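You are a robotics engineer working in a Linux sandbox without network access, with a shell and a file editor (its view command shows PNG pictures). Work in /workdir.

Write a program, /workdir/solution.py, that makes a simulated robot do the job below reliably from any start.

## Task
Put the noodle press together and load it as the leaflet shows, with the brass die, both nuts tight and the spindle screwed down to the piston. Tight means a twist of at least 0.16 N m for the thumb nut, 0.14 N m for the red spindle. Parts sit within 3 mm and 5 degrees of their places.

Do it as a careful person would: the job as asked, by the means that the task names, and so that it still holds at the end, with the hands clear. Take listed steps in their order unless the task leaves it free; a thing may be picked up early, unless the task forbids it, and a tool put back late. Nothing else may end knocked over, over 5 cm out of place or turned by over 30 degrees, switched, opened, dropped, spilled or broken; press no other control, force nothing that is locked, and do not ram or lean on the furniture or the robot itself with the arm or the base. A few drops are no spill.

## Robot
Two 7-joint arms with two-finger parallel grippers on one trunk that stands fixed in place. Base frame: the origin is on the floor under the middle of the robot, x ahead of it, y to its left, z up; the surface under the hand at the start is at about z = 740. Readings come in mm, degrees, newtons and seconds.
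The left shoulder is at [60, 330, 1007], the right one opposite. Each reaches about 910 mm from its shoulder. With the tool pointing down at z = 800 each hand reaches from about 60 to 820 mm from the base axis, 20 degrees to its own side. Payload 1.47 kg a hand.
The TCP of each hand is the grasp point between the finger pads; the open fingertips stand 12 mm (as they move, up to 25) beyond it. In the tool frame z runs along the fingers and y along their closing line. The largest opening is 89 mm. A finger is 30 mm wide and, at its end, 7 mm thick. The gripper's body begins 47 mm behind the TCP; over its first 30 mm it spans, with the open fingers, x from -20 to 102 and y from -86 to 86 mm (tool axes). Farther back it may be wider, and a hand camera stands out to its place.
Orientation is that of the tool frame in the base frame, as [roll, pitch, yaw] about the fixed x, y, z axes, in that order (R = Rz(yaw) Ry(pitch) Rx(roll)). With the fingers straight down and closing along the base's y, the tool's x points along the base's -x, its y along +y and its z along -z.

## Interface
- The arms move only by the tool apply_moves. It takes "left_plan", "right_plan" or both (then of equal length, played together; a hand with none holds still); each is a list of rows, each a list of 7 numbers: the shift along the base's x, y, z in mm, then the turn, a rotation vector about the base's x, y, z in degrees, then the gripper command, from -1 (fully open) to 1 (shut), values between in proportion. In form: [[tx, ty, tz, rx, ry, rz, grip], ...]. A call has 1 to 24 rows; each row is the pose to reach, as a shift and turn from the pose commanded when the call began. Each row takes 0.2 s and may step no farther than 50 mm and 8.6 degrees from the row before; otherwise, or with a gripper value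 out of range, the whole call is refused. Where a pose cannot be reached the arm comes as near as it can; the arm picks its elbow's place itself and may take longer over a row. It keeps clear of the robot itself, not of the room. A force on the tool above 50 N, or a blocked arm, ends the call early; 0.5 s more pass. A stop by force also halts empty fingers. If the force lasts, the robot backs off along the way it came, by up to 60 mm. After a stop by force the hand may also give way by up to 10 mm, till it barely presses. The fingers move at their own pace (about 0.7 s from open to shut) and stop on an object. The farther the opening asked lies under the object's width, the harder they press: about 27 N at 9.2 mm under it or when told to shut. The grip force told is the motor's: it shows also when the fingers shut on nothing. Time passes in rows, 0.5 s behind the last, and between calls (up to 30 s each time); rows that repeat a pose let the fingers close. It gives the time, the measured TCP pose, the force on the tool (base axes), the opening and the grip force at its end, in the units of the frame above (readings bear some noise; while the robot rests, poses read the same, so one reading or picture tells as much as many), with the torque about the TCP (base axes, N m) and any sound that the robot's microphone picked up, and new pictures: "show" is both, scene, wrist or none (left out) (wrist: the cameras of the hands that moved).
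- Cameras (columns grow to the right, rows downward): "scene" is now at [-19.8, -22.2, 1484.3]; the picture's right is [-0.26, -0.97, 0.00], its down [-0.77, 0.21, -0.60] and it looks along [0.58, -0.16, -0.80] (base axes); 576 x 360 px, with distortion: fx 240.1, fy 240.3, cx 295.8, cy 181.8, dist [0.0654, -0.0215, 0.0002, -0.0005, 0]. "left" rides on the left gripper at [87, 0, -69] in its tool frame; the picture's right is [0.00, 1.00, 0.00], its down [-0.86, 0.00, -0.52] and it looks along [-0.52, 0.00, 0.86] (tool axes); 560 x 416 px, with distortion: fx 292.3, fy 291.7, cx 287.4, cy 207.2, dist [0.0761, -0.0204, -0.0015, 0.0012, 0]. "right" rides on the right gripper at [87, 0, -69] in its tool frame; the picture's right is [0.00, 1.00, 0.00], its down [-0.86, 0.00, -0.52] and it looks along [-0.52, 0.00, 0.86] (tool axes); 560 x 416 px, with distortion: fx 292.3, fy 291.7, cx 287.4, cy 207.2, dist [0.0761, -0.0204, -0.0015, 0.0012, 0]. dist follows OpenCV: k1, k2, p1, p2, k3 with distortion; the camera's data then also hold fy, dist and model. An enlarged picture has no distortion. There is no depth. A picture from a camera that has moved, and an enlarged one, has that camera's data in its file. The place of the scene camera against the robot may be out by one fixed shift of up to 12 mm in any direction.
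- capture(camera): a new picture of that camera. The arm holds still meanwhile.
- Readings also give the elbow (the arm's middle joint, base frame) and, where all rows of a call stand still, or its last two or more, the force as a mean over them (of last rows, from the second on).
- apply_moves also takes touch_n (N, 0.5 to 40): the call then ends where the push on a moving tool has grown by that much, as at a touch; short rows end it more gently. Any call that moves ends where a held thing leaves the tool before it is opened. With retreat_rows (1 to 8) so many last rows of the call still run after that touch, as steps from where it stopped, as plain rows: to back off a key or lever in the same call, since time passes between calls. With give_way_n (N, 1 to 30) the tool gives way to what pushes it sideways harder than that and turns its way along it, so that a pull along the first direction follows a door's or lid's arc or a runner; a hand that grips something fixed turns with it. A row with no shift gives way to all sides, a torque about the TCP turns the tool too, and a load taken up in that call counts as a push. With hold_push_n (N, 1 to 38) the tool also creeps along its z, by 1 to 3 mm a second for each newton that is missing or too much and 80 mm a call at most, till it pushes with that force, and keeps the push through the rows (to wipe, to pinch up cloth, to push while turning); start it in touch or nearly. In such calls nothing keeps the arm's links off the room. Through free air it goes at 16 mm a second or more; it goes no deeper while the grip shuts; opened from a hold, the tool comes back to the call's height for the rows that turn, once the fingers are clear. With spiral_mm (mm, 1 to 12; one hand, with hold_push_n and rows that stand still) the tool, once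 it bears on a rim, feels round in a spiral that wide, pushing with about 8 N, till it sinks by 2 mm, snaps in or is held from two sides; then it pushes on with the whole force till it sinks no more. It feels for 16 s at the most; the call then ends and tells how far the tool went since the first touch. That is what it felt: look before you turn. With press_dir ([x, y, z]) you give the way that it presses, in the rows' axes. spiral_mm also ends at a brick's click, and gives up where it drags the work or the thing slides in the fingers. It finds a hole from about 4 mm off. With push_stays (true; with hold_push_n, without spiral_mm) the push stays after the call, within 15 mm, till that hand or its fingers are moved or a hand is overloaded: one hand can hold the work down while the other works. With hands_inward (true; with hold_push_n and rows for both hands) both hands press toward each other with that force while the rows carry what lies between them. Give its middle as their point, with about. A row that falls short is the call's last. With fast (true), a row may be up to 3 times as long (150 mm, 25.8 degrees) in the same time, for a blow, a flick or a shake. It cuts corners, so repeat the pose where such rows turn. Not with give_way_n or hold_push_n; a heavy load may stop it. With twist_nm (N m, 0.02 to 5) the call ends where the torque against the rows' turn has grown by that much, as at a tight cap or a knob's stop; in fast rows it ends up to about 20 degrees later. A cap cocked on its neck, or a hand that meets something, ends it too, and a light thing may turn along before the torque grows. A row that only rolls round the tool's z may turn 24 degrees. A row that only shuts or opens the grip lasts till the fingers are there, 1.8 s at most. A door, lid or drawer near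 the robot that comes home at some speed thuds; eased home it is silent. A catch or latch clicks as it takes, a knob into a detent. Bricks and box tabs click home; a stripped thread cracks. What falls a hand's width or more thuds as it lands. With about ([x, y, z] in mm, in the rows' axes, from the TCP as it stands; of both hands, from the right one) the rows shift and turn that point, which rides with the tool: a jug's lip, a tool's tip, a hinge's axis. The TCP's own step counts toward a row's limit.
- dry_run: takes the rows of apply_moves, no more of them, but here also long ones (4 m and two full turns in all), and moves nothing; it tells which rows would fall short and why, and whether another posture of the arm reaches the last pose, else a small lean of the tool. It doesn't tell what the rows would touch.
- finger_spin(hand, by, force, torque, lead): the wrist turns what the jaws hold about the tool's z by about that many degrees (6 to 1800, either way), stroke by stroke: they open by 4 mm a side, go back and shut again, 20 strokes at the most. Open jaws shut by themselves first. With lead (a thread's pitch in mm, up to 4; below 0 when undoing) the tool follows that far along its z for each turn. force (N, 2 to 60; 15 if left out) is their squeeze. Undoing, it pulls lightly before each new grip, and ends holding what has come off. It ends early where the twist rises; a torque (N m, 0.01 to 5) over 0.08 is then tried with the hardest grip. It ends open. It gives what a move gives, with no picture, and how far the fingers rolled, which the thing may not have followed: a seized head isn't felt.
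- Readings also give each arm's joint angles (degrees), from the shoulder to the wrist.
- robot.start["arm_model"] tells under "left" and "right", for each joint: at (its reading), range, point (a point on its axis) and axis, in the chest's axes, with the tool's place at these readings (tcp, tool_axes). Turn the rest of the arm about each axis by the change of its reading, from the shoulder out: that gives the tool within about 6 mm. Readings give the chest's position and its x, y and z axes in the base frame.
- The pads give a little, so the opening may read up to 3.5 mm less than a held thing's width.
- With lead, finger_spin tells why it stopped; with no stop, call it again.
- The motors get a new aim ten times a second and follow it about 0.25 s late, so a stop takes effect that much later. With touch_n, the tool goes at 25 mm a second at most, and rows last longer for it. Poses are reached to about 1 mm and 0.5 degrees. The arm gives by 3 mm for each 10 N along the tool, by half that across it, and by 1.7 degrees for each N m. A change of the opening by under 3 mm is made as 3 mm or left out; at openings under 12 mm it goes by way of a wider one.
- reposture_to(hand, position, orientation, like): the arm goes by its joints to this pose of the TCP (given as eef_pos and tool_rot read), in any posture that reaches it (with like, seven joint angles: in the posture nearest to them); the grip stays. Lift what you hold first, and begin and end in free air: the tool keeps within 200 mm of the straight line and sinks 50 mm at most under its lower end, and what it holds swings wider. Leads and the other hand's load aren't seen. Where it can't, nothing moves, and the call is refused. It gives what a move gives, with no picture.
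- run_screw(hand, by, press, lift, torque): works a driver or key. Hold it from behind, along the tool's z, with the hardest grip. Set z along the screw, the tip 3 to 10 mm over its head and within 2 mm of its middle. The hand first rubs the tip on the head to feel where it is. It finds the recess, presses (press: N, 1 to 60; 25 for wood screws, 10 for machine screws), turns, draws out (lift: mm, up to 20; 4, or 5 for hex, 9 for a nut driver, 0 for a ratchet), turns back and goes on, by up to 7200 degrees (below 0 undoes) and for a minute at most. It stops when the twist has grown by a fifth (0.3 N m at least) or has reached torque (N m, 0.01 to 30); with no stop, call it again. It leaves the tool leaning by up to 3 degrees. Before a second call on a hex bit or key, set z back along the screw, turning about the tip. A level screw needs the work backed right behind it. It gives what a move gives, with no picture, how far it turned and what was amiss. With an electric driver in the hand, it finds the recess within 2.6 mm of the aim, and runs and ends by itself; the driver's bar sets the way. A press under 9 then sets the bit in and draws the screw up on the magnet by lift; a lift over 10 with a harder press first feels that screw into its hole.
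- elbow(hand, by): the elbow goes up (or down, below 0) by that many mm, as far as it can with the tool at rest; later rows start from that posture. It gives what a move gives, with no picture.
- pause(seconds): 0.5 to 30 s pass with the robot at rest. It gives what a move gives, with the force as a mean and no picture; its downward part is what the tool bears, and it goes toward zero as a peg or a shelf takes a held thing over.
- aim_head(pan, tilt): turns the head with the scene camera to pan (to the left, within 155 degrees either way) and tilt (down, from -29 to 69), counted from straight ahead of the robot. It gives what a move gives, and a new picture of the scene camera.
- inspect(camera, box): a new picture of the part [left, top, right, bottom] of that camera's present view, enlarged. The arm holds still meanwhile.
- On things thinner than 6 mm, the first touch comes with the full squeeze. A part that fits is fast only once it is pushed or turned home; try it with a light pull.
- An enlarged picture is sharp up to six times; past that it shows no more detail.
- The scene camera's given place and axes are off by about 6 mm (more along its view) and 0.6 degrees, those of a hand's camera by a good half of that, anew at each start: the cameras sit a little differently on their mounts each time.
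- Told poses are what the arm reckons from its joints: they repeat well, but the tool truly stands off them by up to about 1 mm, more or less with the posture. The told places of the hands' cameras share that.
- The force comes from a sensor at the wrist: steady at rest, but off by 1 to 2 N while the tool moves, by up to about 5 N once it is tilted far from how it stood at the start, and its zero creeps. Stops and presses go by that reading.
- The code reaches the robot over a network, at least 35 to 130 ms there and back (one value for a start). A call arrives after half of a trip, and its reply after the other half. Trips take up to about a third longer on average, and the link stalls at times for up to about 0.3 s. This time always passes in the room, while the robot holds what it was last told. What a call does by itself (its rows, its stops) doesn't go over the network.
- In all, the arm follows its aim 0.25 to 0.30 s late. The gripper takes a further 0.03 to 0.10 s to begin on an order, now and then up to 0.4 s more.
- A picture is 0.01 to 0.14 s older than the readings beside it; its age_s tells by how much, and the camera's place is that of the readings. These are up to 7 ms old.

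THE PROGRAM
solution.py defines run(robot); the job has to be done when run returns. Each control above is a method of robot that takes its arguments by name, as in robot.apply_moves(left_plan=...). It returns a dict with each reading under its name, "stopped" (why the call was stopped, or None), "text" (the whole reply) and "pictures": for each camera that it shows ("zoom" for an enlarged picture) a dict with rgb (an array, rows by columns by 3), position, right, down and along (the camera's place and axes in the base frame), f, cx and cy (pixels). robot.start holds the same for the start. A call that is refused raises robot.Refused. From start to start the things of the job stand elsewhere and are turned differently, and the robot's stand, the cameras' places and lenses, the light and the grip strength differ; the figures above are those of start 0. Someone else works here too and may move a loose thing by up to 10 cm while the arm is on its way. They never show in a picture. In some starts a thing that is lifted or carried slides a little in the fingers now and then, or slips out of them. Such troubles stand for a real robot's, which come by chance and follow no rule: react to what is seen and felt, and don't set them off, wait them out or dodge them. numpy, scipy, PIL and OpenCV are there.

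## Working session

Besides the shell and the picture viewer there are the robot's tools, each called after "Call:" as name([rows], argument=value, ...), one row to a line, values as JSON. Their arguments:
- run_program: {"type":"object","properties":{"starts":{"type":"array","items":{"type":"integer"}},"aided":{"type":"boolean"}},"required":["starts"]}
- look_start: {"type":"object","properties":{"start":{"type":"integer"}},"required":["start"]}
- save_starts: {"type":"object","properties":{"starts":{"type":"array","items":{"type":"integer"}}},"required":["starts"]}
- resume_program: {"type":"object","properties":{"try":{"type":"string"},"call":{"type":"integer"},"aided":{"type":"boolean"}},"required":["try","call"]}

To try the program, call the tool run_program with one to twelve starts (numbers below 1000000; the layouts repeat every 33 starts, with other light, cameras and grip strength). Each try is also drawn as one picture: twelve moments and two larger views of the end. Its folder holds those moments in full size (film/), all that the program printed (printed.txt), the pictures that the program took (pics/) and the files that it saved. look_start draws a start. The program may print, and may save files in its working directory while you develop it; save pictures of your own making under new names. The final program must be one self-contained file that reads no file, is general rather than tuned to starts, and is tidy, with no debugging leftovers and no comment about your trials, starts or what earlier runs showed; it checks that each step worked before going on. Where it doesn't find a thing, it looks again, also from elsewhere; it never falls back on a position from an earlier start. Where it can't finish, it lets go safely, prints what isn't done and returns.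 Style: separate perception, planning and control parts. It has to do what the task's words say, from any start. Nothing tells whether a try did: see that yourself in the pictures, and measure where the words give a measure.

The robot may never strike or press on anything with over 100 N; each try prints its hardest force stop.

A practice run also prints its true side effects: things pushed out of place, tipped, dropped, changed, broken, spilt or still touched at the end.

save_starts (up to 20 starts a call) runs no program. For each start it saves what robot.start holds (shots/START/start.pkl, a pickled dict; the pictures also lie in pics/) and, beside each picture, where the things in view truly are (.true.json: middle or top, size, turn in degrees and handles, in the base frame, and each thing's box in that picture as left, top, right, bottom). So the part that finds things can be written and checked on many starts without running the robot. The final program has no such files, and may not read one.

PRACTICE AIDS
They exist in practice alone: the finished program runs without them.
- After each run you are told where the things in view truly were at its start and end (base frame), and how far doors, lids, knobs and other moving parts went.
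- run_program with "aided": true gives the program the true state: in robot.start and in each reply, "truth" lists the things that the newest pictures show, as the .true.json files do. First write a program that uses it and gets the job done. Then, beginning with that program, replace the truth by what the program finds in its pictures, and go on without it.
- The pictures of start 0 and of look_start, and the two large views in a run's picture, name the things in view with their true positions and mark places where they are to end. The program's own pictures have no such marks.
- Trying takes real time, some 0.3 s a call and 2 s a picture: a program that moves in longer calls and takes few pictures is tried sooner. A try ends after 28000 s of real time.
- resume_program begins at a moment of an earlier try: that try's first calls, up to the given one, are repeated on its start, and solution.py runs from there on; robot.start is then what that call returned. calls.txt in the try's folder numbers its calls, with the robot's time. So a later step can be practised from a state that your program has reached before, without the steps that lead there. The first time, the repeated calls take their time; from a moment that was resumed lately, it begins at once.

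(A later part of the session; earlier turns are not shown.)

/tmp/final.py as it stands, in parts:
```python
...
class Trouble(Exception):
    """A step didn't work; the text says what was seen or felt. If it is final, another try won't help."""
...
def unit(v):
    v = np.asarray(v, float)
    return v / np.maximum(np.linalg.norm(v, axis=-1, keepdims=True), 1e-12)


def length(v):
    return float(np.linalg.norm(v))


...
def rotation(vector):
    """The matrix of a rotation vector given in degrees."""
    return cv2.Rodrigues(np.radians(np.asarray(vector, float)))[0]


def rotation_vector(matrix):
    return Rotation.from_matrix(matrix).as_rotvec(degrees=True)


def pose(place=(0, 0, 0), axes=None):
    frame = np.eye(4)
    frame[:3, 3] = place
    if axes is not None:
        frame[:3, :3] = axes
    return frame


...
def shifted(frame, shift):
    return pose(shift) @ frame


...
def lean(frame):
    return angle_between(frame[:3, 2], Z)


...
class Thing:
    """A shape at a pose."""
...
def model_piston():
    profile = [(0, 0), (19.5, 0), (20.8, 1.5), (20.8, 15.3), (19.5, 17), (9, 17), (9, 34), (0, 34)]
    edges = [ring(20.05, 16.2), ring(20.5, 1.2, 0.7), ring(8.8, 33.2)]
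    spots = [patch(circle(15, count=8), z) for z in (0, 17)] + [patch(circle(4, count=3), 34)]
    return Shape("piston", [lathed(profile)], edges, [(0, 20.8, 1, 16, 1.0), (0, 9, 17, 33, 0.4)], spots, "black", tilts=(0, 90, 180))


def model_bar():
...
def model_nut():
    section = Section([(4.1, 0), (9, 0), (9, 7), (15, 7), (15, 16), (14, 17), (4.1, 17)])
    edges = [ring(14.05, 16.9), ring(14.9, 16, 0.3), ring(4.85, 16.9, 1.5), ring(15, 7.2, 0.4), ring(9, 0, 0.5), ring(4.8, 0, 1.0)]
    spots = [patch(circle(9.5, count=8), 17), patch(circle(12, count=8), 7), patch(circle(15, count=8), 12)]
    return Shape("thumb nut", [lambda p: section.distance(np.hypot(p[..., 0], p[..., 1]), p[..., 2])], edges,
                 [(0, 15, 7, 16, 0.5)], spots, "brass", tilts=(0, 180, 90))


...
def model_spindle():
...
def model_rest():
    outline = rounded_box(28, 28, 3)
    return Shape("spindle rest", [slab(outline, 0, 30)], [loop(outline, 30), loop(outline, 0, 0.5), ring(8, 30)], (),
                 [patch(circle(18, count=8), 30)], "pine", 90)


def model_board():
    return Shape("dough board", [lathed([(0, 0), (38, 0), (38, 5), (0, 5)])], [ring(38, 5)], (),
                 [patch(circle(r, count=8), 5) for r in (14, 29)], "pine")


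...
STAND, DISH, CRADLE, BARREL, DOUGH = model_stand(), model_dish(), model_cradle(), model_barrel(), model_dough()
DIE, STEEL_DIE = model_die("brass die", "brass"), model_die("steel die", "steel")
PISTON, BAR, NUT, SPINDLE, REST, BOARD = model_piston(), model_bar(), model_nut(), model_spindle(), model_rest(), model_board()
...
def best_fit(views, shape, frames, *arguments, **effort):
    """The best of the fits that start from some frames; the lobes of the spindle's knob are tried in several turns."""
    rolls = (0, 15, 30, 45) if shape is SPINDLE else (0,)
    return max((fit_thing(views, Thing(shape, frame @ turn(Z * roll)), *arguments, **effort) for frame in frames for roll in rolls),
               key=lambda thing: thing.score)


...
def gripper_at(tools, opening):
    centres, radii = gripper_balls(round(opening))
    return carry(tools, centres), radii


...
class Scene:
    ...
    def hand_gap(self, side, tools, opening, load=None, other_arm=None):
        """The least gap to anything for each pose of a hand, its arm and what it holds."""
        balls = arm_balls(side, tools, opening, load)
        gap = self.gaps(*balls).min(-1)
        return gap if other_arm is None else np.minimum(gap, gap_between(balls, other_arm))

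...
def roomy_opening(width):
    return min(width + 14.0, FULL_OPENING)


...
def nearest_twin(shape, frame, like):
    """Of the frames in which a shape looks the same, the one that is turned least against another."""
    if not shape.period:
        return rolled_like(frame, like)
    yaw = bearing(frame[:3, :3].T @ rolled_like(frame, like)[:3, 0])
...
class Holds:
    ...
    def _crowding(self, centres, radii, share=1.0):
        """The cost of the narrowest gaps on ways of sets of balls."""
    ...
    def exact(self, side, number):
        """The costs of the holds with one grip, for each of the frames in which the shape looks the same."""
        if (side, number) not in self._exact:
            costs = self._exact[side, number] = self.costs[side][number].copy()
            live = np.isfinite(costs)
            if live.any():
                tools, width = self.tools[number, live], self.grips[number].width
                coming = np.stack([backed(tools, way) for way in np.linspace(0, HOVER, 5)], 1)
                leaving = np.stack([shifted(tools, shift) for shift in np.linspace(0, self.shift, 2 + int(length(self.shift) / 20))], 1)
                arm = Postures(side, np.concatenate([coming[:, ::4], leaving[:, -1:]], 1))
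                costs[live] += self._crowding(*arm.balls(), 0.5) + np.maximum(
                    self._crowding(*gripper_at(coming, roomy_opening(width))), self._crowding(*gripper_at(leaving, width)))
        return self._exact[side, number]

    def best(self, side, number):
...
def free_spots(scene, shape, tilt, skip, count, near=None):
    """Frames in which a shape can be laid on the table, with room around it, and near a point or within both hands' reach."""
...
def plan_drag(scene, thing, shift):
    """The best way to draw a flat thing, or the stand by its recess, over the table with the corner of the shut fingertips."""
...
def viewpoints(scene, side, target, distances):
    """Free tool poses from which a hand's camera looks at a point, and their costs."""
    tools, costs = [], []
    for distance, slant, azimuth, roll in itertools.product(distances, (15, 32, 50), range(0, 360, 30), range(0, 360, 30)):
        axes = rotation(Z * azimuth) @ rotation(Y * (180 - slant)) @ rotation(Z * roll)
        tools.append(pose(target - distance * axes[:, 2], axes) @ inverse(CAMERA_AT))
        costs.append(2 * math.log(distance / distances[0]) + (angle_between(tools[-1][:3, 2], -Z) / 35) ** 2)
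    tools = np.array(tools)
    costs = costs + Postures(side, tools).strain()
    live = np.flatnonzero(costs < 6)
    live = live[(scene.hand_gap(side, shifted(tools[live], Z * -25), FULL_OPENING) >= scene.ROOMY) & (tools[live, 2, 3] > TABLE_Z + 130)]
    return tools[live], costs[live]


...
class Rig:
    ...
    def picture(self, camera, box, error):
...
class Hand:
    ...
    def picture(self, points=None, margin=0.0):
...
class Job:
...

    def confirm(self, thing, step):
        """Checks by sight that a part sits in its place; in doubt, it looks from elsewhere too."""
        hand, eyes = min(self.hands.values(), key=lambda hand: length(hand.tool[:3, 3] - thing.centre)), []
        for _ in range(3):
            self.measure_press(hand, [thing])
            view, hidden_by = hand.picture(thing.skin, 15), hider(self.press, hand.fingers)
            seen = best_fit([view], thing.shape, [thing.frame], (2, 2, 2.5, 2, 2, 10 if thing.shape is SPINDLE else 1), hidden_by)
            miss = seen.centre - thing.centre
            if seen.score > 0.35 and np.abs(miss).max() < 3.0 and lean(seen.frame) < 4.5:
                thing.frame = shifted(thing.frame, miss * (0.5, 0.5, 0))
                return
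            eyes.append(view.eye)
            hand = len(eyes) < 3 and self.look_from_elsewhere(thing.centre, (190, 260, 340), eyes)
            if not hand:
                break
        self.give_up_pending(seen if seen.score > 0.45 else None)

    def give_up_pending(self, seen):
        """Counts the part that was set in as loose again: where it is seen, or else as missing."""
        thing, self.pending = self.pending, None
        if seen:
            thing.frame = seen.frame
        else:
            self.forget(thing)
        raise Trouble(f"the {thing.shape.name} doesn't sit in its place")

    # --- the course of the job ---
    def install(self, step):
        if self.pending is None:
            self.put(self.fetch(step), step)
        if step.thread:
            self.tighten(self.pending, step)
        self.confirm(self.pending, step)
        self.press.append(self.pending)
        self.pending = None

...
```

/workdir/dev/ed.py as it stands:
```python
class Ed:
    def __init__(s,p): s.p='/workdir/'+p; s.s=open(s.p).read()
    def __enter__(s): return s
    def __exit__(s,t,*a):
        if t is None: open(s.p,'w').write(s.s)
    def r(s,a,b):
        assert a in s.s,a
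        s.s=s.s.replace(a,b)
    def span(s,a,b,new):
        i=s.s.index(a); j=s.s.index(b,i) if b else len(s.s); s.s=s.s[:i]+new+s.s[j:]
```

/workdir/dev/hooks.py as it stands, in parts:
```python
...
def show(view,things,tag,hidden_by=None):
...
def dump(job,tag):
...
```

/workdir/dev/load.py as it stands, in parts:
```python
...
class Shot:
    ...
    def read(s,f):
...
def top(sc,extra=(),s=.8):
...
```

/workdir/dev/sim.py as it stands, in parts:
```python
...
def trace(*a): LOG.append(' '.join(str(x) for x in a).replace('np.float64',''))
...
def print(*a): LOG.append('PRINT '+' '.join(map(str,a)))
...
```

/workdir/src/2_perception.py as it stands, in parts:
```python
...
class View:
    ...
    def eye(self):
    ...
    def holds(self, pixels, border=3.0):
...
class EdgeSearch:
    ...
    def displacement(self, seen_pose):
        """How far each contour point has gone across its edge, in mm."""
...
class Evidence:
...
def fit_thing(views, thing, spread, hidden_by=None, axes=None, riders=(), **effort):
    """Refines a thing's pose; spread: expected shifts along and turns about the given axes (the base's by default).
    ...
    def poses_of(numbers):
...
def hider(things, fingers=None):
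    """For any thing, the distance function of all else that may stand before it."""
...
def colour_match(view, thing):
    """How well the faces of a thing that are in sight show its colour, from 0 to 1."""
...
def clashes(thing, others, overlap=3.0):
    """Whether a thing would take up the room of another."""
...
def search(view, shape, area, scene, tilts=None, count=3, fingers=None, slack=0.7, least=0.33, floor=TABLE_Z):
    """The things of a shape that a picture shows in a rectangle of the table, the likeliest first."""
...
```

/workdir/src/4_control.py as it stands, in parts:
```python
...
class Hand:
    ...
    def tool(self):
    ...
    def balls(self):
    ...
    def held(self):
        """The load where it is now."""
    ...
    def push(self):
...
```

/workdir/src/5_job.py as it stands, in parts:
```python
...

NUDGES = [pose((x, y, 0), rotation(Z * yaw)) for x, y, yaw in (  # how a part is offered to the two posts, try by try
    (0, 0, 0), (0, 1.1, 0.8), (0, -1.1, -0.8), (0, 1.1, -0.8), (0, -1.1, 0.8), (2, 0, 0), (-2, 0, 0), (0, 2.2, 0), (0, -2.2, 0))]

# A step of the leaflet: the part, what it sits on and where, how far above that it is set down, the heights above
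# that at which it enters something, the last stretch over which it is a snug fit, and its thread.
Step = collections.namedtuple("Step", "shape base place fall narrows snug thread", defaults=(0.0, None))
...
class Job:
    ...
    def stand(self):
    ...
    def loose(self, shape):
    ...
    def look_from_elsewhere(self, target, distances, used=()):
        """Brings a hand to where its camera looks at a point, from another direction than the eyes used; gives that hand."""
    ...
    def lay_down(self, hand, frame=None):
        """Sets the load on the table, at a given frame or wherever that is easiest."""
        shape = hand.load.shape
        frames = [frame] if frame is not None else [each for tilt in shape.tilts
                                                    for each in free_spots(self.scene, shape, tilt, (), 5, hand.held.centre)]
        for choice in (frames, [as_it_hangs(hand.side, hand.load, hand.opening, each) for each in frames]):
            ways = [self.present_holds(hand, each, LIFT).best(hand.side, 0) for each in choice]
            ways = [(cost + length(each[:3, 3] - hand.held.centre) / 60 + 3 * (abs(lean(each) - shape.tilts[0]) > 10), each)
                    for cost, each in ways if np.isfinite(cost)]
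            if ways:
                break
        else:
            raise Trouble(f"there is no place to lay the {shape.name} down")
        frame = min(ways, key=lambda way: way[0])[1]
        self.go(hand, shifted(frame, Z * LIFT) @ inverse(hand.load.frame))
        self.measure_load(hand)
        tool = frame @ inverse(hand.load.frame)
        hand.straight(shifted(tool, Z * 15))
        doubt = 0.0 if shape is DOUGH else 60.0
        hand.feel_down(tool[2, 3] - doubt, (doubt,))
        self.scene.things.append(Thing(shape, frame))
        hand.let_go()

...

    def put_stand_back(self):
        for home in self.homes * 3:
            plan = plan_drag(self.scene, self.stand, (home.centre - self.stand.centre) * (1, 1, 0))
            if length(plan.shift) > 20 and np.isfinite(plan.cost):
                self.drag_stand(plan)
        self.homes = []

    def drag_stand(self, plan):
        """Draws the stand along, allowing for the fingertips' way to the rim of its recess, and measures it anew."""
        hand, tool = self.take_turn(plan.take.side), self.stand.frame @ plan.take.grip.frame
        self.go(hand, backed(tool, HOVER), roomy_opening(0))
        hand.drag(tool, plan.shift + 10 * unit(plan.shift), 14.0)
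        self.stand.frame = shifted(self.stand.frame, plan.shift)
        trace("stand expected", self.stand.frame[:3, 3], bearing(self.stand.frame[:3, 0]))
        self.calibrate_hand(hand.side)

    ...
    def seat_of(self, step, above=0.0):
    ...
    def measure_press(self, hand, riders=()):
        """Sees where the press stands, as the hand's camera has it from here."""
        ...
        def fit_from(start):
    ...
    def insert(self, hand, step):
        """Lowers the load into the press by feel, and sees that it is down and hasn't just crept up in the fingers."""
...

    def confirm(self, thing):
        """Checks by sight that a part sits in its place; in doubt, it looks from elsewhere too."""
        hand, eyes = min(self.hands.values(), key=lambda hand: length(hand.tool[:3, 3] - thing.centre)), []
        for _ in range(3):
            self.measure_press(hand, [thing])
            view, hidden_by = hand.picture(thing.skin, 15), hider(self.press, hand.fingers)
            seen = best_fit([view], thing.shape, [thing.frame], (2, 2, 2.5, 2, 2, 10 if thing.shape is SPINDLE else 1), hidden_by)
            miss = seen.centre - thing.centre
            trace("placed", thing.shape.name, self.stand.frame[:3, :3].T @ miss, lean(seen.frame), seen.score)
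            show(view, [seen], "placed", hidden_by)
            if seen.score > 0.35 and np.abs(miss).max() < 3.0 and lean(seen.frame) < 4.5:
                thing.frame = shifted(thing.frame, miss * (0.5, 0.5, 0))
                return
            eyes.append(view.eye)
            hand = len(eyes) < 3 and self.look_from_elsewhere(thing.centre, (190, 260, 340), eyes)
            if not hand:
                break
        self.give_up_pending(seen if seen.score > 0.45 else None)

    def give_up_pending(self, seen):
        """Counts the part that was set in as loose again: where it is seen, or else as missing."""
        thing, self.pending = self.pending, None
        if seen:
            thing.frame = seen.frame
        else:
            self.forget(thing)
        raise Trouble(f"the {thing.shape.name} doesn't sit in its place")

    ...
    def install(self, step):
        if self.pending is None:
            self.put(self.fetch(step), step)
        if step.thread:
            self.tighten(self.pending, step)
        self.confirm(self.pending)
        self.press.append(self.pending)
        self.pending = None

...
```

View /tmp/a.png

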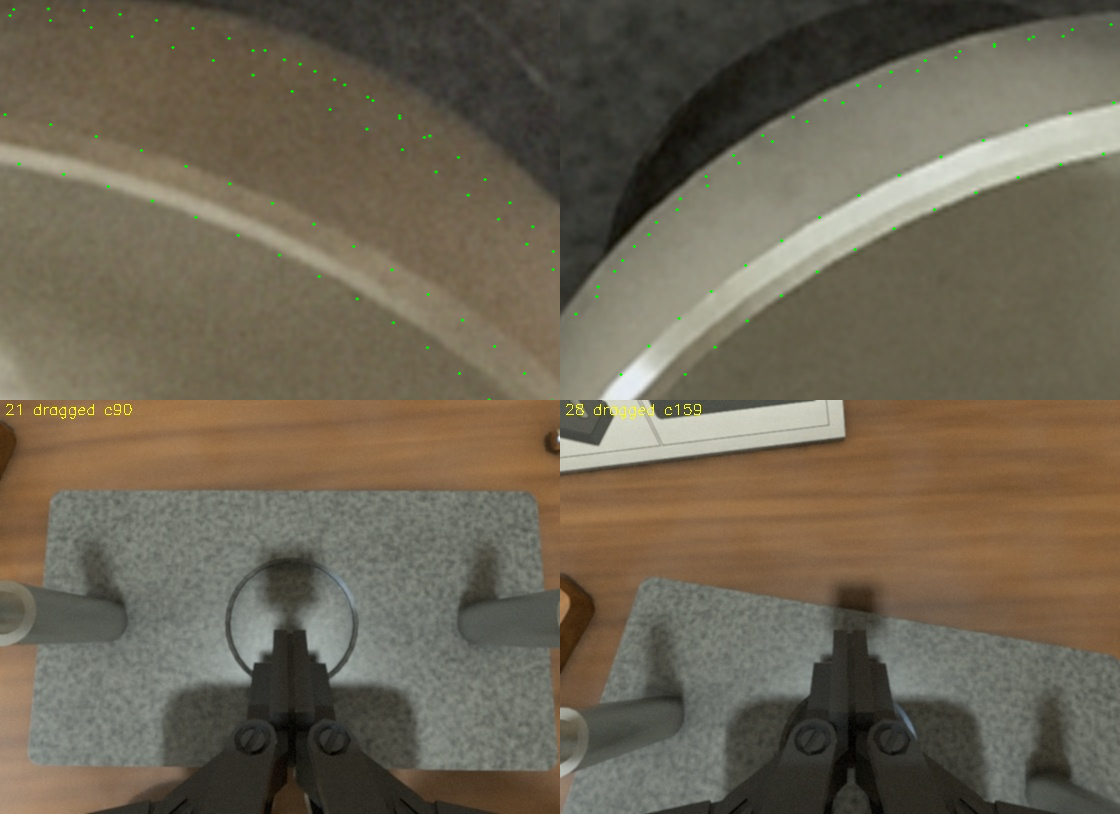

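```bash
cd /workdir; export OMP_NUM_THREADS=1; python3 - <<'E'
import sys; sys.path.insert(0,'dev')
from ed import Ed
with Ed('src/5_job.py') as e:
    e.span('    def put_stand_back(self):','    def drag_stand(','''    def put_stand_back(self):
        """Brings the stand back near its place, by a short way, since it turns as it is pushed."""
        for home in self.homes * 3:
            way = (home.centre - self.stand.centre) * (1, 1, 0)
            plan = plan_drag(self.scene, self.stand, way - 20 * unit(way))
            if length(way) > 35 and np.isfinite(plan.cost):
                self.drag_stand(plan)
        self.homes = []

''')
    e.r('plan.shift + 10 * unit(plan.shift)','plan.shift + 6 * unit(plan.shift)')
E
cat > dev/g16.py <<'E'
exec(open('/workdir/dev/load.py').read())
S=[]
for f in [f for r in('027','034','037','038') for f in sorted(glob.glob('/workdir/runs/%s_*/v*_load.pkl'%r))]:
    d=pickle.load(open(f,'rb'))
    if d['shown'][0][0]!='dish': continue
    s=Shot.__new__(Shot); s.read(f); s.name=f[14:-9]
    tr=[t for t in d['truth'] or [] if t['name']=='noodle dish']
    if tr and not any(x.name.split('/')[0]==s.name.split('/')[0] for x in S): s.tr=tr[0]; S.append(s)
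if __name__=='__main__':
  print(S[0].tr)
  for s in S:
    hb=hider([],s.fingers); t=fit_thing([s.view],s.held,(2.5,.8,3,1.2,4,1.2),hb,s.tool[:3,:3],reach=9.)
    u=fit_thing([s.view],s.held,(2.5,1.5,3,4,4,4),hb,s.tool[:3,:3],reach=9.)
    R=s.tool[:3,:3].T
    print(s.name,s.opening,'%.2f'%t.score,(R@(t.centre-s.tr['centre'])).round(1),'| %.2f'%u.score,(R@(u.centre-s.tr['centre'])).round(1),(R@(u.centre-s.held.centre)).round(1),(R@rotation_vector(u.frame[:3,:3]@s.held.frame[:3,:3].T)).round(1))
E
python3 dev/g16.py
```

```text
{'name': 'noodle dish', 'centre': [410.0, 134.0, 800.0], 'size': [91.0, 91.0, 38.0], 'yaw': -109.0, 'tilt': 0, 'foot_top_z': [780.0, 819.0]}
027_start0/v003 6.0 0.75 [-0.1  1.2  1.3] | 0.75 [-0.1  1.2  1.3] [-1.  -0.2  0.6] [-0.7 -0.3 -0.1]
027_start11/v003 6.0 0.79 [-0.1 -0.1  0.4] | 0.79 [ 0.  -0.2  0.2] [-0.9 -1.2  0.6] [-0.4 -0.5 -0.1]
027_start14/v003 6.9 0.71 [-0.3 -0.3  0.8] | 0.72 [-0.2 -0.5  0.6] [ 0.7 -1.6  0.1] [-0.8 -0.7 -0.1]
027_start17/v003 5.9 0.81 [ 0.3 -0.1  0.4] | 0.82 [ 0.4 -0.3  0.1] [ 1.8 -1.5  0.2] [-0.  -0.6 -0.1]
027_start19/v003 5.7 0.70 [-2.  -1.9  3.1] | 0.74 [0.3 0.5 0.6] [-0.6  2.3 -0.3] [ 1.5 -0.4 -0. ]
027_start2/v003 6.8 0.67 [ 0.  -0.9  0.3] | 0.68 [ 0.2 -1.2 -0. ] [-1.5 -1.7  0.2] [-0.2 -0.2 -0.1]
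027_start34/v003 7.2 0.75 [-1.  -0.   0.7] | 0.75 [-0.9  0.1  0.5] [-0.2  1.3  0.3] [ 0.3 -0.4  0.1]
027_start36/v003 6.8 0.79 [-0.1 -0.6 -0.3] | 0.79 [-0.1 -0.6 -0.3] [ 1.4 -0.3  0.6] [-0.4 -0.6 -0.1]
027_start39/v003 5.9 0.80 [ 0.4 -0.5 -0.5] | 0.80 [ 0.5 -0.6 -0.6] [-0.2 -1.2  0.6] [-0.2 -0.4 -0.1]
027_start4/v003 7.2 0.69 [0.3 0.2 1. ] | 0.69 [0.3 0.2 1.1] [-0.8 -0.4  0.6] [-0.9 -0.4  0. ]
027_start40/v003 6.5 0.83 [0.4 0.9 0.3] | 0.84 [0.5 1.  0.1] [ 1.2  1.6 -0.3] [ 0.7 -0.5  0.1]
027_start41/v006 6.9 0.84 [-0.3 -0.2 -0.2] | 0.84 [-0.2 -0.3 -0.3] [ 0.2 -1.6  0.5] [-0.1 -0.3 -0. ]
034_start14/v003 6.3 0.71 [-0.5 -0.2  0.1] | 0.70 [-0.4 -0.3 -0.1] [-1.5 -2.   0.4] [-0.7 -0.3  0. ]
034_start34/v003 7.2 0.73 [-1.  -0.2  0.8] | 0.73 [-0.9 -0.   0.6] [0.1 1.9 0.3] [ 0.2 -0.1  0.1]
034_start38/v006 6.0 0.80 [ 0.2 -0.4  0.8] | 0.80 [ 0.2 -0.3  0.7] [ 0.4  1.2 -1.1] [ 0.9 -0.4 -0. ]
034_start42/v018 7.2 0.84 [-1.1  0.2 -0. ] | 0.84 [-1.   0.3 -0.1] [-0.2  1.4 -0.4] [ 0.3 -0.2  0.1]
034_start43/v007 6.0 0.82 [-0.7 -0.9  0.6] | 0.83 [-0.6 -0.7  0.4] [-0.9  1.6 -0.3] [ 0.8 -0.2  0.2]
034_start45/v003 7.2 0.79 [-0.4  0.6  0.5] | 0.79 [-0.3  0.5  0.3] [ 0.  -1.4  0.8] [-0.4 -0.5 -0.1]
034_start46/v026 7.2 0.77 [-0.1 -0.1  0.6] | 0.77 [-0.1 -0.2  0.6] [ 0.3 -1.   0.2] [-0.6 -0.4  0. ]
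034_start5/v006 5.9 0.76 [ 0.4 -0.2  0.6] | 0.77 [ 0.5 -0.1  0.4] [-0.4  1.2 -0.7] [ 1.1 -0.1 -0.1]
034_start51/v003 6.7 0.83 [0.4 0.4 1. ] | 0.83 [0.4 0.4 0.9] [-0.3  1.1  0.1] [ 0.1 -0.1  0. ]
034_start52/v003 5.6 0.75 [ 0.8 -0.1  0.8] | 0.75 [ 0.9 -0.   0.7] [-0.4  0.9  0.1] [ 0.9 -0.4 -0. ]
034_start9/v018 7.3 0.81 [ 0.  -0.4  0.1] | 0.81 [ 0.2 -0.2 -0.1] [0.  1.2 0.3] [ 0.1 -0.1  0. ]
037_start13/v034 7.1 0.61 [-0.8  1.7  2.7] | 0.69 [ 0.7 -0.1  0.5] [-0.9 -2.  -0. ] [-0.4 -0.7 -0. ]
037_start16/v003 6.1 0.77 [-1.  -0.7 -0.1] | 0.77 [-0.9 -0.6 -0.1] [-1.4  0.7 -0.2] [ 0.7  0.3 -0.1]
037_start18/v003 6.6 0.76 [ 0.1  0.4 -0.1] | 0.76 [ 0.1  0.5 -0.2] [-1.3  0.9 -0.6] [ 0.2 -0.  -0. ]
037_start33/v003 6.6 0.83 [-0.3  0.3  0.2] | 0.83 [-0.3  0.2  0.2] [ 0.2 -1.3 -0. ] [-0.4 -0.3 -0. ]
037_start35/v003 6.4 0.77 [-0.5 -0.7  1. ] | 0.77 [-0.4 -0.8  0.9] [ 1.5 -1.1  0.2] [-0.4 -0.6 -0.1]
037_start44/v008 6.8 0.76 [-0.4  0.   0.9] | 0.76 [-0.4  0.   0.9] [ 0.6 -0.4  0.1] [-0.6 -0.3 -0.1]
037_start45/v003 7.2 0.78 [ 0.2 -0.3  0.4] | 0.78 [ 0.2 -0.3  0.3] [ 0.5 -0.4  0.9] [-0.4 -0.5 -0.1]
037_start46/v033 7.2 0.79 [-0.1  0.5  0.6] | 0.79 [-0.1  0.6  0.6] [-0.1 -0.1 -0.2] [-0.5 -0.4  0. ]
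037_start48/v003 6.7 0.72 [-0.5  0.4  0.6] | 0.73 [-0.4  0.6  0.4] [0.8 1.8 0.4] [ 0.3 -0.   0.1]
037_start7/v003 6.8 0.77 [-0.5  0.3  0. ] | 0.77 [-0.4  0.3 -0.1] [ 1.1 -1.  -0.2] [-0.2 -0.3 -0.1]
037_start9/v022 7.3 0.83 [-0.7 -0.6  0.7] | 0.83 [-0.6 -0.5  0.6] [-0.2  0.4 -0.4] [ 0.1 -0.   0. ]
038_start37/v003 7.2 0.68 [-0.8 -0.4  0.4] | 0.68 [-0.8 -0.4  0.3] [-0.8 -0.3  0.5] [-0.4 -0.4 -0.1]
038_start47/v003 6.0 0.76 [-0.3  0.7  0.2] | 0.76 [-0.3  0.7  0.1] [-0.5 -0.9  0.2] [-0.9 -0.5  0. ]
038_start49/v003 5.7 0.70 [-2.5 -2.1  3.4] | 0.77 [-0.3  0.3  0.9] [ 0.5  1.8 -0.5] [ 1.1 -0.3 -0. ]
038_start50/v008 7.3 0.76 [ 0.1 -0.8  0.9] | 0.77 [ 0.2 -1.   0.7] [-1.6 -1.6  0.1] [-0.5 -0.3 -0.1]
038_start66/v003 6.7 0.74 [-0.2  0.2 -0.2] | 0.74 [-0.1  0.2 -0.3] [ 0.5 -0.8  0.3] [-0.5 -0.5 -0. ]
038_start67/v003 7.2 0.78 [-0.  -0.5  1. ] | 0.79 [ 0.1 -0.4  0.9] [-0.1  1.9  0.2] [ 0.1 -0.3  0. ]
038_start69/v003 6.5 0.77 [-0.5  0.6 -0.1] | 0.77 [-0.5  0.5 -0.1] [-0.4 -0.9  0. ] [-0.4 -0.1 -0.1]
038_start71/v006 6.0 0.71 [-1.2 -0.8  1.5] | 0.76 [-0.6  0.1  0.5] [-1.3  1.3 -0.4] [ 1.  -0.3 -0.1]
038_start72/v003 6.1 0.82 [ 0.4 -0.1  0.2] | 0.82 [0.5 0.  0. ] [-0.2  1.5  0.1] [ 0.5 -0.4  0. ]
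038_start74/v010 6.8 0.79 [ 0.4 -0.4  0.6] | 0.79 [ 0.5 -0.4  0.6] [-0.1  0.4  0.2] [ 0.5 -0.3  0.1]
038_start76/v003 5.7 0.76 [-0.4 -0.9  0.7] | 0.79 [-0.  -0.5  0.2] [0.  1.6 0.2] [ 0.1 -0.2 -0. ]
038_start9/v030 7.3 0.78 [-0.3 -0.7  0.9] | 0.78 [-0.2 -0.8  0.8] [-0.4 -1.7  0.1] [-0.3 -0.4 -0.1]
```

```bash
cd /workdir; python3 - <<'E'
import sys; sys.path.insert(0,'dev')
from ed import Ed
with Ed('src/2_perception.py') as e:
    e.r('if held.shape is SPINDLE else (2.5, 0.8','if held.shape in (DISH, SPINDLE) else (2.5, 0.8')
E
python3 dev/final.py /tmp/final.py; for m in black yapf autopep8 pycodestyle ruff; do python3 -c "import $m" 2>/dev/null && echo have $m; done; python3 -V
cat > dev/wrap.py <<'E'
"""Re-wraps statements that have lines over the limit, with visual indents; the syntax tree stays the same."""
import ast,io,tokenize,functools,sys
LIMIT=120
def statements(src):
    cur=[]
    for t in tokenize.generate_tokens(io.StringIO(src).readline):
        if t.type==tokenize.NEWLINE:
            yield cur; cur=[]
        elif t.type not in(tokenize.NL,tokenize.INDENT,tokenize.DEDENT,tokenize.ENDMARKER) and (cur or t.type!=tokenize.COMMENT): cur.append(t)
def relayout(toks,lines):
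    items=[]; level=0
    for t in toks:   # f-strings stay whole
        name=tokenize.tok_name[t.type]
        if name=='FSTRING_START':
            level+=1
            if level==1: start=t.start
        elif name=='FSTRING_END':
            level-=1
            if not level: items.append((lines[start[0]-1][start[1]:t.end[1]],start,t.end))
        elif not level: items.append((t.string,t.start,t.end))
    text=[i[0] for i in items]; n=len(text); indent=items[0][1][1]
    space=[0]+[int(a[2]!=b[1] and a[0] not in '([{') for a,b in zip(items,items[1:])]
    depth=[];d=0; opener=[]; st=[]
    for i,s in enumerate(text):
        depth.append(d); opener.append(st[-1] if st else -1)
        if s in('(','[','{'): d+=1; st.append(i)
        if s in(')',']','}'): d-=1; st.pop()
    def cost(i):
        if not depth[i] or not space[i]: return None
        s,p=text[i],text[i-1]
        before=[text[j] for j in range(opener[i]+1,i) if opener[j]==opener[i]]
        if p==',' and (before.count('for')>before.count('in') or before.count('lambda')>before.count(':')): return None
        c={'for':1+('for' in before),'if':2.5,'else':4,'or':2,'and':3}.get(s)
        if c is None and p==',': c=3
        if c is None and s in('+','-','&','*','@','/') and space[i+1]: c=5 if s in '+-&' else 8
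        return c and c+10*depth[i]
    @functools.lru_cache(None)
    def best(i,col,stack):
        out=None; st=list(stack); line=' '*col
        for j in range(i,n):
            if j>i:
                c=cost(j)
                if c:
                    r=best(j,st[-1],tuple(st))
                    if r:
                        tot=r[0]+c+18+((LIMIT-len(line))/45)**2
                        if out is None or tot<out[0]: out=(tot,[line]+r[1])
                line+=' '*space[j]
            line+=text[j]
            if len(line)>LIMIT: return out
            if text[j] in('(','[','{'): st.append(len(line)+(4 if j==1 and text[0]=='if' else 0))
            if text[j] in(')',']','}'): st.pop()
        return (0,[line])
    r=best(0,indent,()); return r and r[1]
def wrap(src):
    lines=src.split('\n'); out=list(lines)
    for toks in reversed(list(statements(src))):
        a,b=toks[0].start[0]-1,toks[-1].end[0]
        if max(map(len,lines[a:b]))<=LIMIT or toks[0].string in('trace','show','dump'): continue
        new=None if any(t.type==tokenize.COMMENT for t in toks) or len(toks)==1 else relayout(toks,lines)
        if new and len(new)<=b-a+1 and max(len(l)-len(l.lstrip()) for l in new)<=58: out[a:b]=new
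    res='\n'.join(out); assert ast.dump(ast.parse(res))==ast.dump(ast.parse(src)); return res
if __name__=='__main__':
    for f in sys.argv[1:]:
        s=wrap(open(f).read()); open(f,'w').write(s)
        for i,l in enumerate(s.split('\n')):
            if len(l)>LIMIT and not l.strip().startswith(('trace(','show(')): print(f[4],l)
E
rm -rf dev/src_038; cp -r src dev/src_038; python3 dev/wrap.py src/[0-9]_*.py
```

```text
undefined set()
2687 lines, longest 144 over 120: 104 over 140: 5
Python 3.13.15
1 PISTON, BAR, NUT, SPINDLE, REST, BOARD = model_piston(), model_bar(), model_nut(), model_spindle(), model_rest(), model_board()
2             self.slope = np.stack([np.concatenate([search.displacement(seen) for search, seen in zip(searches, poses_of(numbers + nudge))
2                                                    if len(search.points)]) for nudge in 0.05 * np.eye(len(numbers))], 1) / 0.05
2     """Whether colours show that a brass die is really the steel one, or that an upturned cross bar has its brass collar up."""
2     return thing.shape is DIE and colour_match(view, Thing(STEEL_DIE, thing.frame)) > 0.2 + 2 * colour_match(view, thing)
2         if missing[thing.shape] and thing.rank + thing.colour > 1.7 and thing.colour > 0.15 and not clashes(thing, found):
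2     """The likeliest sighting of a thing about where it is thought to rest, however it may lie; None if there is none."""
3                     self._crowding(*gripper_at(coming, roomy_opening(width))), self._crowding(*gripper_at(leaving, width)))
3     """Frames in which a shape can be laid on the table, with room around it, and near a point or within both hands' reach."""
3     """How one hand takes a thing and passes it to the other, which can put it; second is that one's pose on the thing."""
3     """The best way to draw a flat thing, or the stand by its recess, over the table with the corner of the shut fingertips."""
3     """Of the drags by some shifts, the one that is cheapest together with a cost of the moved thing; None if there is none."""
3     for distance, slant, azimuth, roll in itertools.product(distances, (15, 32, 50), range(0, 360, 30), range(0, 360, 30)):
3     """A tool pose as place, tilt against the arm's direction, and roll of the wrist; mixing stances never overwinds it."""
3     low, high = np.minimum(first, last) - (250, 200, 0, 25, 25, 50), np.maximum(first, last) + (40, 200, 250, 25, 25, 50)
4         """Follows a planned route to its end; where the wrist swings far, it goes in stages, so that the arm keeps its posture."""
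4         """Brings the arm into the posture that the plans count on; if it finds no way there, the elbow is raised first."""
4         """Lowers the load until it bears on its seat or sticks; snug is the last stretch over which it needs a firm push."""
4         """Sets a load that has caught level again and lifts the tool to a height; tells whether the load has come free."""
4         """Gives a load that sits on its thread a first turn under a light push, and tries with a light pull that it has caught."""
5     (0, 0, 0), (0, 1.1, 0.8), (0, -1.1, -0.8), (0, 1.1, -0.8), (0, -1.1, 0.8), (2, 0, 0), (-2, 0, 0), (0, 2.2, 0), (0, -2.2, 0))]
5 Thread = collections.namedtuple("Thread", "pitch enough torque", defaults=(0.28,))  # enough, and the torque aimed at, in N m
5         """Finds how a hand's camera truly sits, and where the stand is, from several views; tells whether they agree."""
5         """Brings a hand to where its camera looks at a point, from another direction than the eyes used; gives that hand."""
5         """Measures a loose thing from above; tells whether it is in sight. A faint likeness counts only where it is expected."""
5         """Sees how the load sits in the fingers, and gives how far it has slid; among: things that may hide a part of it."""
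5                                                     for each in free_spots(self.scene, shape, tilt, (), 5, hand.held.centre)]
5         """Measures load and press from a tool pose, or from beside it if a broad load would hide the top of the press."""
5             elif hand.load is None and self.scene and self.scene.hand_gap(hand.side, hand.tool[None], hand.opening)[0] < 8:
```

```bash
cd /workdir; export OMP_NUM_THREADS=1; python3 - <<'E'
import sys; sys.path.insert(0,'dev')
from ed import Ed
with Ed('src/1_geometry.py') as e:
    e.r('PISTON, BAR, NUT, SPINDLE, REST, BOARD = model_piston(), model_bar(), model_nut(), model_spindle(), model_rest(), model_board()','PISTON, BAR, NUT, SPINDLE = model_piston(), model_bar(), model_nut(), model_spindle()\nREST, BOARD = model_rest(), model_board()')
with Ed('src/2_perception.py') as e:
    e.r('''            self.slope = np.stack([np.concatenate([search.displacement(seen) for search, seen in zip(searches, poses_of(numbers + nudge))
                                                   if len(search.points)]) for nudge in 0.05 * np.eye(len(numbers))], 1) / 0.05
''','''            nudged = [zip(searches, poses_of(numbers + nudge)) for nudge in 0.05 * np.eye(len(numbers))]
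            ways = [[search.displacement(seen) for search, seen in pairs if len(search.points)] for pairs in nudged]
            self.slope = np.stack([np.concatenate(each) for each in ways], 1) / 0.05
''')
    e.r('Whether colours show that a brass die is really the steel one, or that an upturned cross bar has its brass collar up.','Whether colours show that a brass die is the steel one, or that an upturned cross bar has its collar up.')
    e.r('''    return thing.shape is DIE and colour_match(view, Thing(STEEL_DIE, thing.frame)) > 0.2 + 2 * colour_match(view, thing)''','''    if thing.shape is DIE:
        return colour_match(view, Thing(STEEL_DIE, thing.frame)) > 0.2 + 2 * colour_match(view, thing)
    return False''')
    e.r('''        if missing[thing.shape] and thing.rank + thing.colour > 1.7 and thing.colour > 0.15 and not clashes(thing, found):''','''        clear = thing.rank + thing.colour > 1.7 and thing.colour > 0.15
        if clear and missing[thing.shape] and not clashes(thing, found):''')
    e.r('The likeliest sighting of a thing about where it is thought to rest, however it may lie; None if there is none.','The likeliest sighting of a thing about where it is thought to rest, however it may lie, or None.')
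with Ed('src/3_planning.py') as e:
    e.r('''                costs[live] += self._crowding(*arm.balls(), 0.5) + np.maximum(
                    self._crowding(*gripper_at(coming, roomy_opening(width))), self._crowding(*gripper_at(leaving, width)))
''','''                costs[live] += self._crowding(*arm.balls(), 0.5)
                costs[live] += np.maximum(self._crowding(*gripper_at(coming, roomy_opening(width))),
                                          self._crowding(*gripper_at(leaving, width)))
''')
    e.r("Frames in which a shape can be laid on the table, with room around it, and near a point or within both hands' reach.","Frames in which a shape can lie on the table with room around it, near a point or within both hands' reach.")
    e.r("How one hand takes a thing and passes it to the other, which can put it; second is that one's pose on the thing.","How one hand takes a thing and passes it to the other, which can put it; second is that one's pose on it.")
    e.r("The best way to draw a flat thing, or the stand by its recess, over the table with the corner of the shut fingertips.","The best way to draw a flat thing, or the stand by its recess, over the table with the shut fingertips.")
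    e.r("Of the drags by some shifts, the one that is cheapest together with a cost of the moved thing; None if there is none.","Of the drags by some shifts, the one that is cheapest together with a cost of the moved thing, or None.")
    e.r('''    tools, costs = [], []
    for distance, slant, azimuth, roll in itertools.product(distances, (15, 32, 50), range(0, 360, 30), range(0, 360, 30)):''','''    tools, costs, turns = [], [], range(0, 360, 30)
    for distance, slant, azimuth, roll in itertools.product(distances, (15, 32, 50), turns, turns):''')
    e.r("A tool pose as place, tilt against the arm's direction, and roll of the wrist; mixing stances never overwinds it.","A tool pose as place, tilt against the arm's direction, and wrist roll; a mix of stances never overwinds.")
    e.r('''    low, high = np.minimum(first, last) - (250, 200, 0, 25, 25, 50), np.maximum(first, last) + (40, 200, 250, 25, 25, 50)''','''    low = np.minimum(first, last) - (250, 200, 0, 25, 25, 50)
    high = np.maximum(first, last) + (40, 200, 250, 25, 25, 50)''')
with Ed('src/4_control.py') as e:
    e.r("Follows a planned route to its end; where the wrist swings far, it goes in stages, so that the arm keeps its posture.","Follows a planned route; where the wrist swings far, it goes in stages, so that the arm keeps its posture.")
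    e.r("Brings the arm into the posture that the plans count on; if it finds no way there, the elbow is raised first.","Brings the arm into the posture that the plans count on, if need be with the elbow raised first.")
    e.r("Lowers the load until it bears on its seat or sticks; snug is the last stretch over which it needs a firm push.","Lowers the load until it bears on its seat or sticks; over the last, snug stretch it gets a firm push.")
    e.r("Sets a load that has caught level again and lifts the tool to a height; tells whether the load has come free.","Sets a caught load level again and lifts the tool to a height; tells whether the load has come free.")
    e.r("Gives a load that sits on its thread a first turn under a light push, and tries with a light pull that it has caught.","Gives a load on its thread a first turn under a light push, and tries with a light pull that it holds.")
with Ed('src/5_job.py') as e:
    e.span('NUDGES = [','\n# A step of the leaflet','''# How a part is offered to the two posts, try by try.
NUDGES = [pose((x, y, 0), rotation(Z * yaw)) for x, y, yaw in (
    (0, 0, 0), (0, 1.1, 0.8), (0, -1.1, -0.8), (0, 1.1, -0.8), (0, -1.1, 0.8),
    (2, 0, 0), (-2, 0, 0), (0, 2.2, 0), (0, -2.2, 0))]

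# A thread's pitch, and in N m the torque that is tight enough and the one aimed at.
Thread = collections.namedtuple("Thread", "pitch enough torque", defaults=(0.28,))
''')
    e.r('''Thread = collections.namedtuple("Thread", "pitch enough torque", defaults=(0.28,))  # enough, and the torque aimed at, in N m
''','')
    e.r("Finds how a hand's camera truly sits, and where the stand is, from several views; tells whether they agree.","Finds how a hand's camera truly sits and where the stand is; tells whether the views of it agree.")
    e.r("Brings a hand to where its camera looks at a point, from another direction than the eyes used; gives that hand.","Has a hand's camera look at a point, from another direction than the eyes used; gives that hand.")
    e.r("Measures a loose thing from above; tells whether it is in sight. A faint likeness counts only where it is expected.","Measures a loose thing from above and tells whether it is there; a faint likeness counts only in place.")
    e.r("Sees how the load sits in the fingers, and gives how far it has slid; among: things that may hide a part of it.","Sees how the load sits in the fingers, among things that may partly hide it; gives how far it has slid.")
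    e.span('        frames = [frame] if frame is not None else [each','        for choice in (frames','''        frames = [frame] if frame is not None else [
            each for tilt in shape.tilts for each in free_spots(self.scene, shape, tilt, (), 5, hand.held.centre)]
''')
    e.r('''            elif hand.load is None and self.scene and self.scene.hand_gap(hand.side, hand.tool[None], hand.opening)[0] < 8:''','''            elif hand.load is None and self.scene and self.scene.hand_gap(hand.side, hand.tool[None], hand.opening) < 8:''')
E
python3 dev/wrap.py src/[0-9]_*.py; python3 dev/final.py /tmp/final.py; diff dev/src_038/5_job.py src/5_job.py | grep '^>' | cut -c3- | head -75; python3 dev/sim.py '[9,5]'
```

```text
5         """Measures load and press from a tool pose, or from beside it if a broad load would hide the top of the press."""
undefined set()
2762 lines, longest 122 over 120: 1 over 140: 0
# How a part is offered to the two posts, try by try.
NUDGES = [pose((x, y, 0), rotation(Z * yaw)) for x, y, yaw in (
    (0, 0, 0), (0, 1.1, 0.8), (0, -1.1, -0.8), (0, 1.1, -0.8), (0, -1.1, 0.8),
    (2, 0, 0), (-2, 0, 0), (0, 2.2, 0), (0, -2.2, 0))]

# A thread's pitch, and in N m the torque that is tight enough and the one aimed at.
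Thread = collections.namedtuple("Thread", "pitch enough torque", defaults=(0.28,))
        """Finds how a hand's camera truly sits and where the stand is; tells whether the views of it agree."""
        """Has a hand's camera look at a point, from another direction than the eyes used; gives that hand."""
                apart = min((angle_between(carry(tool, CAMERA_AT[:3, 3]) - target, eye - target) for eye in used),
                            default=0)
        """Measures a loose thing from above and tells whether it is there; a faint likeness counts only in place."""
        """Sees how the load sits in the fingers, among things that may partly hide it; gives how far it has slid."""
        frames = [frame] if frame is not None else [
            each for tilt in shape.tilts for each in free_spots(self.scene, shape, tilt, (), 5, hand.held.centre)]
            ways = [(cost + length(each[:3, 3] - hand.held.centre) / 60 + 3 * (abs(lean(each) - shape.tilts[0]) > 10),
                     each) for cost, each in ways if np.isfinite(cost)]
        things = sorted(self.loose(step.shape), key=lambda thing: length(thing.centre - self.seat_of(step)[:3, 3])
                        + 10 * lean(thing.frame))
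        blocked, free = (cost_to_take(scene, thing, **CARE[-1])
                         for scene in (self.scene, self.scene.without(self.stand)))
            others = [fit_from(nearest_twin(STAND, fit_thing([view], guess, (5, 5, 0, 0, 0, 2), reach=14.0).frame,
                                            known)) for guess in guesses]
            seen = max([seen] + [other for other in others if other.score > max(seen.score + 0.08, 0.38)],
                       key=lambda thing: thing.score)
            cost, goal = self.present_holds(hand, self.seat_of(step, step.fall + extra), rise,
                                            **self.wishes_for(step)).best(hand.side, 0)
            tool = plan_lookout(self.scene, hand.side, tool, hand.opening, hand.load,
                                skin[skin[:, 2] > TABLE_Z + POST_TOP - 29])
        plan = plan_strokes(Holds(self.scene, step.shape, rolled_like(self.seat_of(step), thing.frame),
                                  Z * max(travel, 1), [thing], spacing=step.shape.period or 15))
        seen = best_fit([view], step.shape, [thing.frame], (1.5, 1.5, 3, 0, 0, 10 if step.shape.period else 0),
                        hider(self.press, hand.fingers))
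            seen = best_fit([view], thing.shape, [thing.frame], (2, 2, 2.5, 2, 2, 10 if thing.shape is SPINDLE else 1),
                            hidden_by)
            elif hand.load is None and self.scene and self.scene.hand_gap(hand.side, hand.tool[None], hand.opening) < 8:
9 ok cpu 60 t 367 wind 0 over 0 {} 
5 ok cpu 37 t 280 wind 0 over 0 {} 
```

```bash
cd /workdir; python3 - <<'E'
import re,glob,collections,numpy as np
R=collections.defaultdict(list); M=collections.defaultdict(list)
for f in glob.glob('runs/03[478]_*/log.txt'):
    for l in open(f):
        w=l.split()
        if len(w)<3: continue
        if w[2]=='on': R['thread'].append(float(w[-1]))
        if w[2]=='placed':
            m=re.search(r'placed ([a-z ]+) \[(.*)\] ([\d.]+) ([\d.]+)',l); R['placed '+m[1]].append(float(m[4])); M[m[1]].append([*map(float,m[2].split()),float(m[3])])
        if w[2]=='press' and w[3]!='wider': R['press'].append(float(w[-1]))
        if w[2]=='load' and 'depth' in l: R['load'].append(float(w[-3]))
        if w[2]=='calibrated': R['cal'].append(float(re.search(r'\] ([\d.]+) \[',l)[1]))
for k,v in R.items(): print(k,len(v),np.sort(v)[:7],np.median(v))
np.set_printoptions(precision=1,suppress=True)
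for k,v in M.items(): v=np.array(v); print(k,'median',np.median(v,0),'95%',np.percentile(np.abs(v),95,axis=0))
E
grep -h "PRINT setback" runs/03[78]_*/log.txt | sed 's/.*setback: //' | cut -c1-60 | sort | uniq -c | sort -rn
```

```text
cal 74 [0.47 0.48 0.49 0.5  0.5  0.5  0.5 ] 0.57
load 1073 [0.47 0.48 0.49 0.5  0.5  0.51 0.52] 0.79
press 767 [0.37 0.39 0.39 0.39 0.4  0.41 0.41] 0.54
placed dish 40 [0.78 0.8  0.81 0.81 0.81 0.82 0.82] 0.85
placed cradle 34 [0.53 0.54 0.54 0.54 0.54 0.55 0.55] 0.6
placed brass die 34 [0.77 0.79 0.8  0.81 0.81 0.81 0.81] 0.845
placed barrel 34 [0.79 0.8  0.81 0.81 0.81 0.81 0.82] 0.84
placed dough 34 [0.75 0.8  0.82 0.87 0.88 0.88 0.89] 0.93
placed piston 34 [0.76 0.78 0.78 0.8  0.81 0.81 0.81] 0.84
placed cross bar 32 [0.57 0.61 0.61 0.62 0.63 0.64 0.65] 0.685
thread 96 [0.7  0.72 0.73 0.73 0.73 0.73 0.74] 0.83
placed thumb nut 63 [0.77 0.77 0.78 0.78 0.78 0.79 0.79] 0.82
placed spindle 31 [0.66 0.68 0.68 0.69 0.69 0.69 0.7 ] 0.73
dish median [-0.1  0.1  0.1  0.1] 95% [2.6 2.7 1.6 4.8]
cradle median [ 0.3  0.1 -0.   1.1] 95% [0.9 0.9 0.9 1.8]
brass die median [-0.1 -0.2  0.9  0.5] 95% [1.1 0.8 1.3 0.6]
barrel median [ 0.  -0.   0.6  0.2] 95% [0.6 0.6 1.7 0.4]
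dough median [-0.1 -0.4  0.2  0.3] 95% [2.  1.9 0.6 0.7]
piston median [ 0.1 -0.4  0.5  0.9] 95% [0.9 1.3 2.  1.1]
cross bar median [-0.1 -0.  -0.3  0.6] 95% [1.  0.5 1.1 1.1]
thumb nut median [-0.   0.3  0.1  0.2] 95% [0.7 0.8 0.7 0.6]
spindle median [0.3 0.1 0.6 0.2] 95% [1.2 0.8 1.4 0.5]
      5 the spindle lies differently than seen before
      2 the dish doesn't sit in its place
      2 the cradle slipped in the left hand
      2 the cradle lies differently than seen before
      1 the thumb nut slipped in the left hand
      1 the spindle slipped in the right hand
      1 the spindle isn't where it was seen
      1 the right arm stopped: stopped in row 4 (right hand): the fo
      1 the piston slipped in the left hand
      1 the left arm stopped: stopped in row 2 (left hand): the forc
      1 the fingers met something on their way to the cradle
      1 the fingers met something on their way to the barrel
      1 the fingers didn't close on the spindle
      1 the fingers didn't close on the dish
      1 the fingers didn't close on the cradle
      1 the fingers didn't close on the brass die
      1 the dough slipped in the left hand
      1 the dough lies differently than seen before
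      1 the dish slipped in the left hand
      1 the dish lies differently than seen before
      1 the cross bar slid in the fingers and is taken anew
      1 the cross bar lies differently than seen before
      1 the cradle has caught on one side
      1 the brass die lies differently than seen before
      1 the barrel lies differently than seen before
```

```bash
cd /workdir; export OMP_NUM_THREADS=1; python3 - <<'E'
import sys; sys.path.insert(0,'dev')
from ed import Ed
with Ed('src/5_job.py') as e:
    e.r("Measures load and press from a tool pose, or from beside it if a broad load would hide the top of the press.","Measures load and press from a tool pose, or from beside it if a broad load would hide the press's top.")
    e.span('    def confirm(self, thing):','    def give_up_pending(','''    def confirm(self, thing, step):
        """Checks by sight that a part sits in its place; in doubt, it looks from elsewhere too."""
        hand, eyes = min(self.hands.values(), key=lambda hand: length(hand.tool[:3, 3] - thing.centre)), []
        spread = (2, 2, 2.5, 2, 2, 10 if thing.shape is SPINDLE else 1)
        most_shift, most_lean = (4.5, 8.0) if thing.shape is DOUGH else (3.0, 3.5)  # the dough has play in the barrel
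        for _ in range(3):
            self.measure_press(hand, [thing])
            view, hidden_by = hand.picture(thing.skin, 15), hider(self.press, hand.fingers)
            seen = best_fit([view], thing.shape, [thing.frame], spread, hidden_by)
            miss = seen.centre - thing.centre
            trace("placed", thing.shape.name, self.stand.frame[:3, :3].T @ miss, lean(seen.frame), seen.score)
            show(view, [seen], "placed", hidden_by)
            in_line = seen.score > 0.35 and np.abs(miss[:2]).max() < most_shift and lean(seen.frame) < most_lean
            if in_line and abs(miss[2]) < most_shift:
                thing.frame = shifted(thing.frame, miss * (0.5, 0.5, 0))
                return
            eyes.append(view.eye)
            hand = len(eyes) < 3 and self.look_from_elsewhere(thing.centre, (190, 260, 340), eyes)
            if not hand:
                break
        if step.thread and in_line and miss[2] > 0:
            thing.frame = shifted(thing.frame, Z * miss[2])
            raise Trouble(f"the {thing.shape.name} isn't screwed down yet")
        self.give_up_pending(seen if seen.score > 0.45 else None)

''')
    e.r('self.confirm(self.pending)','self.confirm(self.pending, step)')
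    e.r('''            others = [fit_from(nearest_twin(STAND, fit_thing([view], guess, (5, 5, 0, 0, 0, 2), reach=14.0).frame,
                                            known)) for guess in guesses]
''','''            guesses = [fit_thing([view], guess, (5, 5, 0, 0, 0, 2), reach=14.0) for guess in guesses]
            others = [fit_from(nearest_twin(STAND, guess.frame, known)) for guess in guesses]
''')
    e.r('''        things = sorted(self.loose(step.shape), key=lambda thing: length(thing.centre - self.seat_of(step)[:3, 3])
                        + 10 * lean(thing.frame))
''','''        seat = self.seat_of(step)[:3, 3]
        things = sorted(self.loose(step.shape), key=lambda thing: length(thing.centre - seat) + 10 * lean(thing.frame))
''')
E
python3 dev/sim.py 3 4; python3 dev/final.py; cp solution.py dev/sol_039.py; rm -rf dev/src_039; cp -r src dev/src_039; python3 -c "import solution; print('ok')"; rm -rf __pycache__; grep -n "open(\|import " solution.py; tail -22 solution.py
```

```text
3 ok cpu 25 t 240 wind 1 over 0 {} 
undefined set()
2767 lines, longest 120 over 120: 0 over 140: 0
ok
12:import collections
13:import contextlib
14:import functools
15:import itertools
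16:import math
18:import cv2
19:import numpy as np
20:from numpy.lib.stride_tricks import sliding_window_view
21:from scipy.spatial.distance import cdist
22:from scipy.spatial.transform import Rotation
            self.persist(action, step)

    def withdraw(self, hand):
        """Lays down what a hand may hold, and takes it clear of the work."""
        if hand.load is not None:
            self.lay_down(hand)
        if self.scene:
            self.park(hand)


def run(robot):
    job = Job(robot)
    try:
        job.survey()
        job.complete()
        print("the press is put together and loaded")
    except Exception as trouble:
        print(f"stopped: {trouble}")
        print("not done: " + ", ".join(step.shape.name for step in job.steps_left))
    for hand in sorted(job.hands.values(), key=lambda hand: hand.load is not None):
        with contextlib.suppress(Trouble):
            job.persist(job.withdraw, hand)
```

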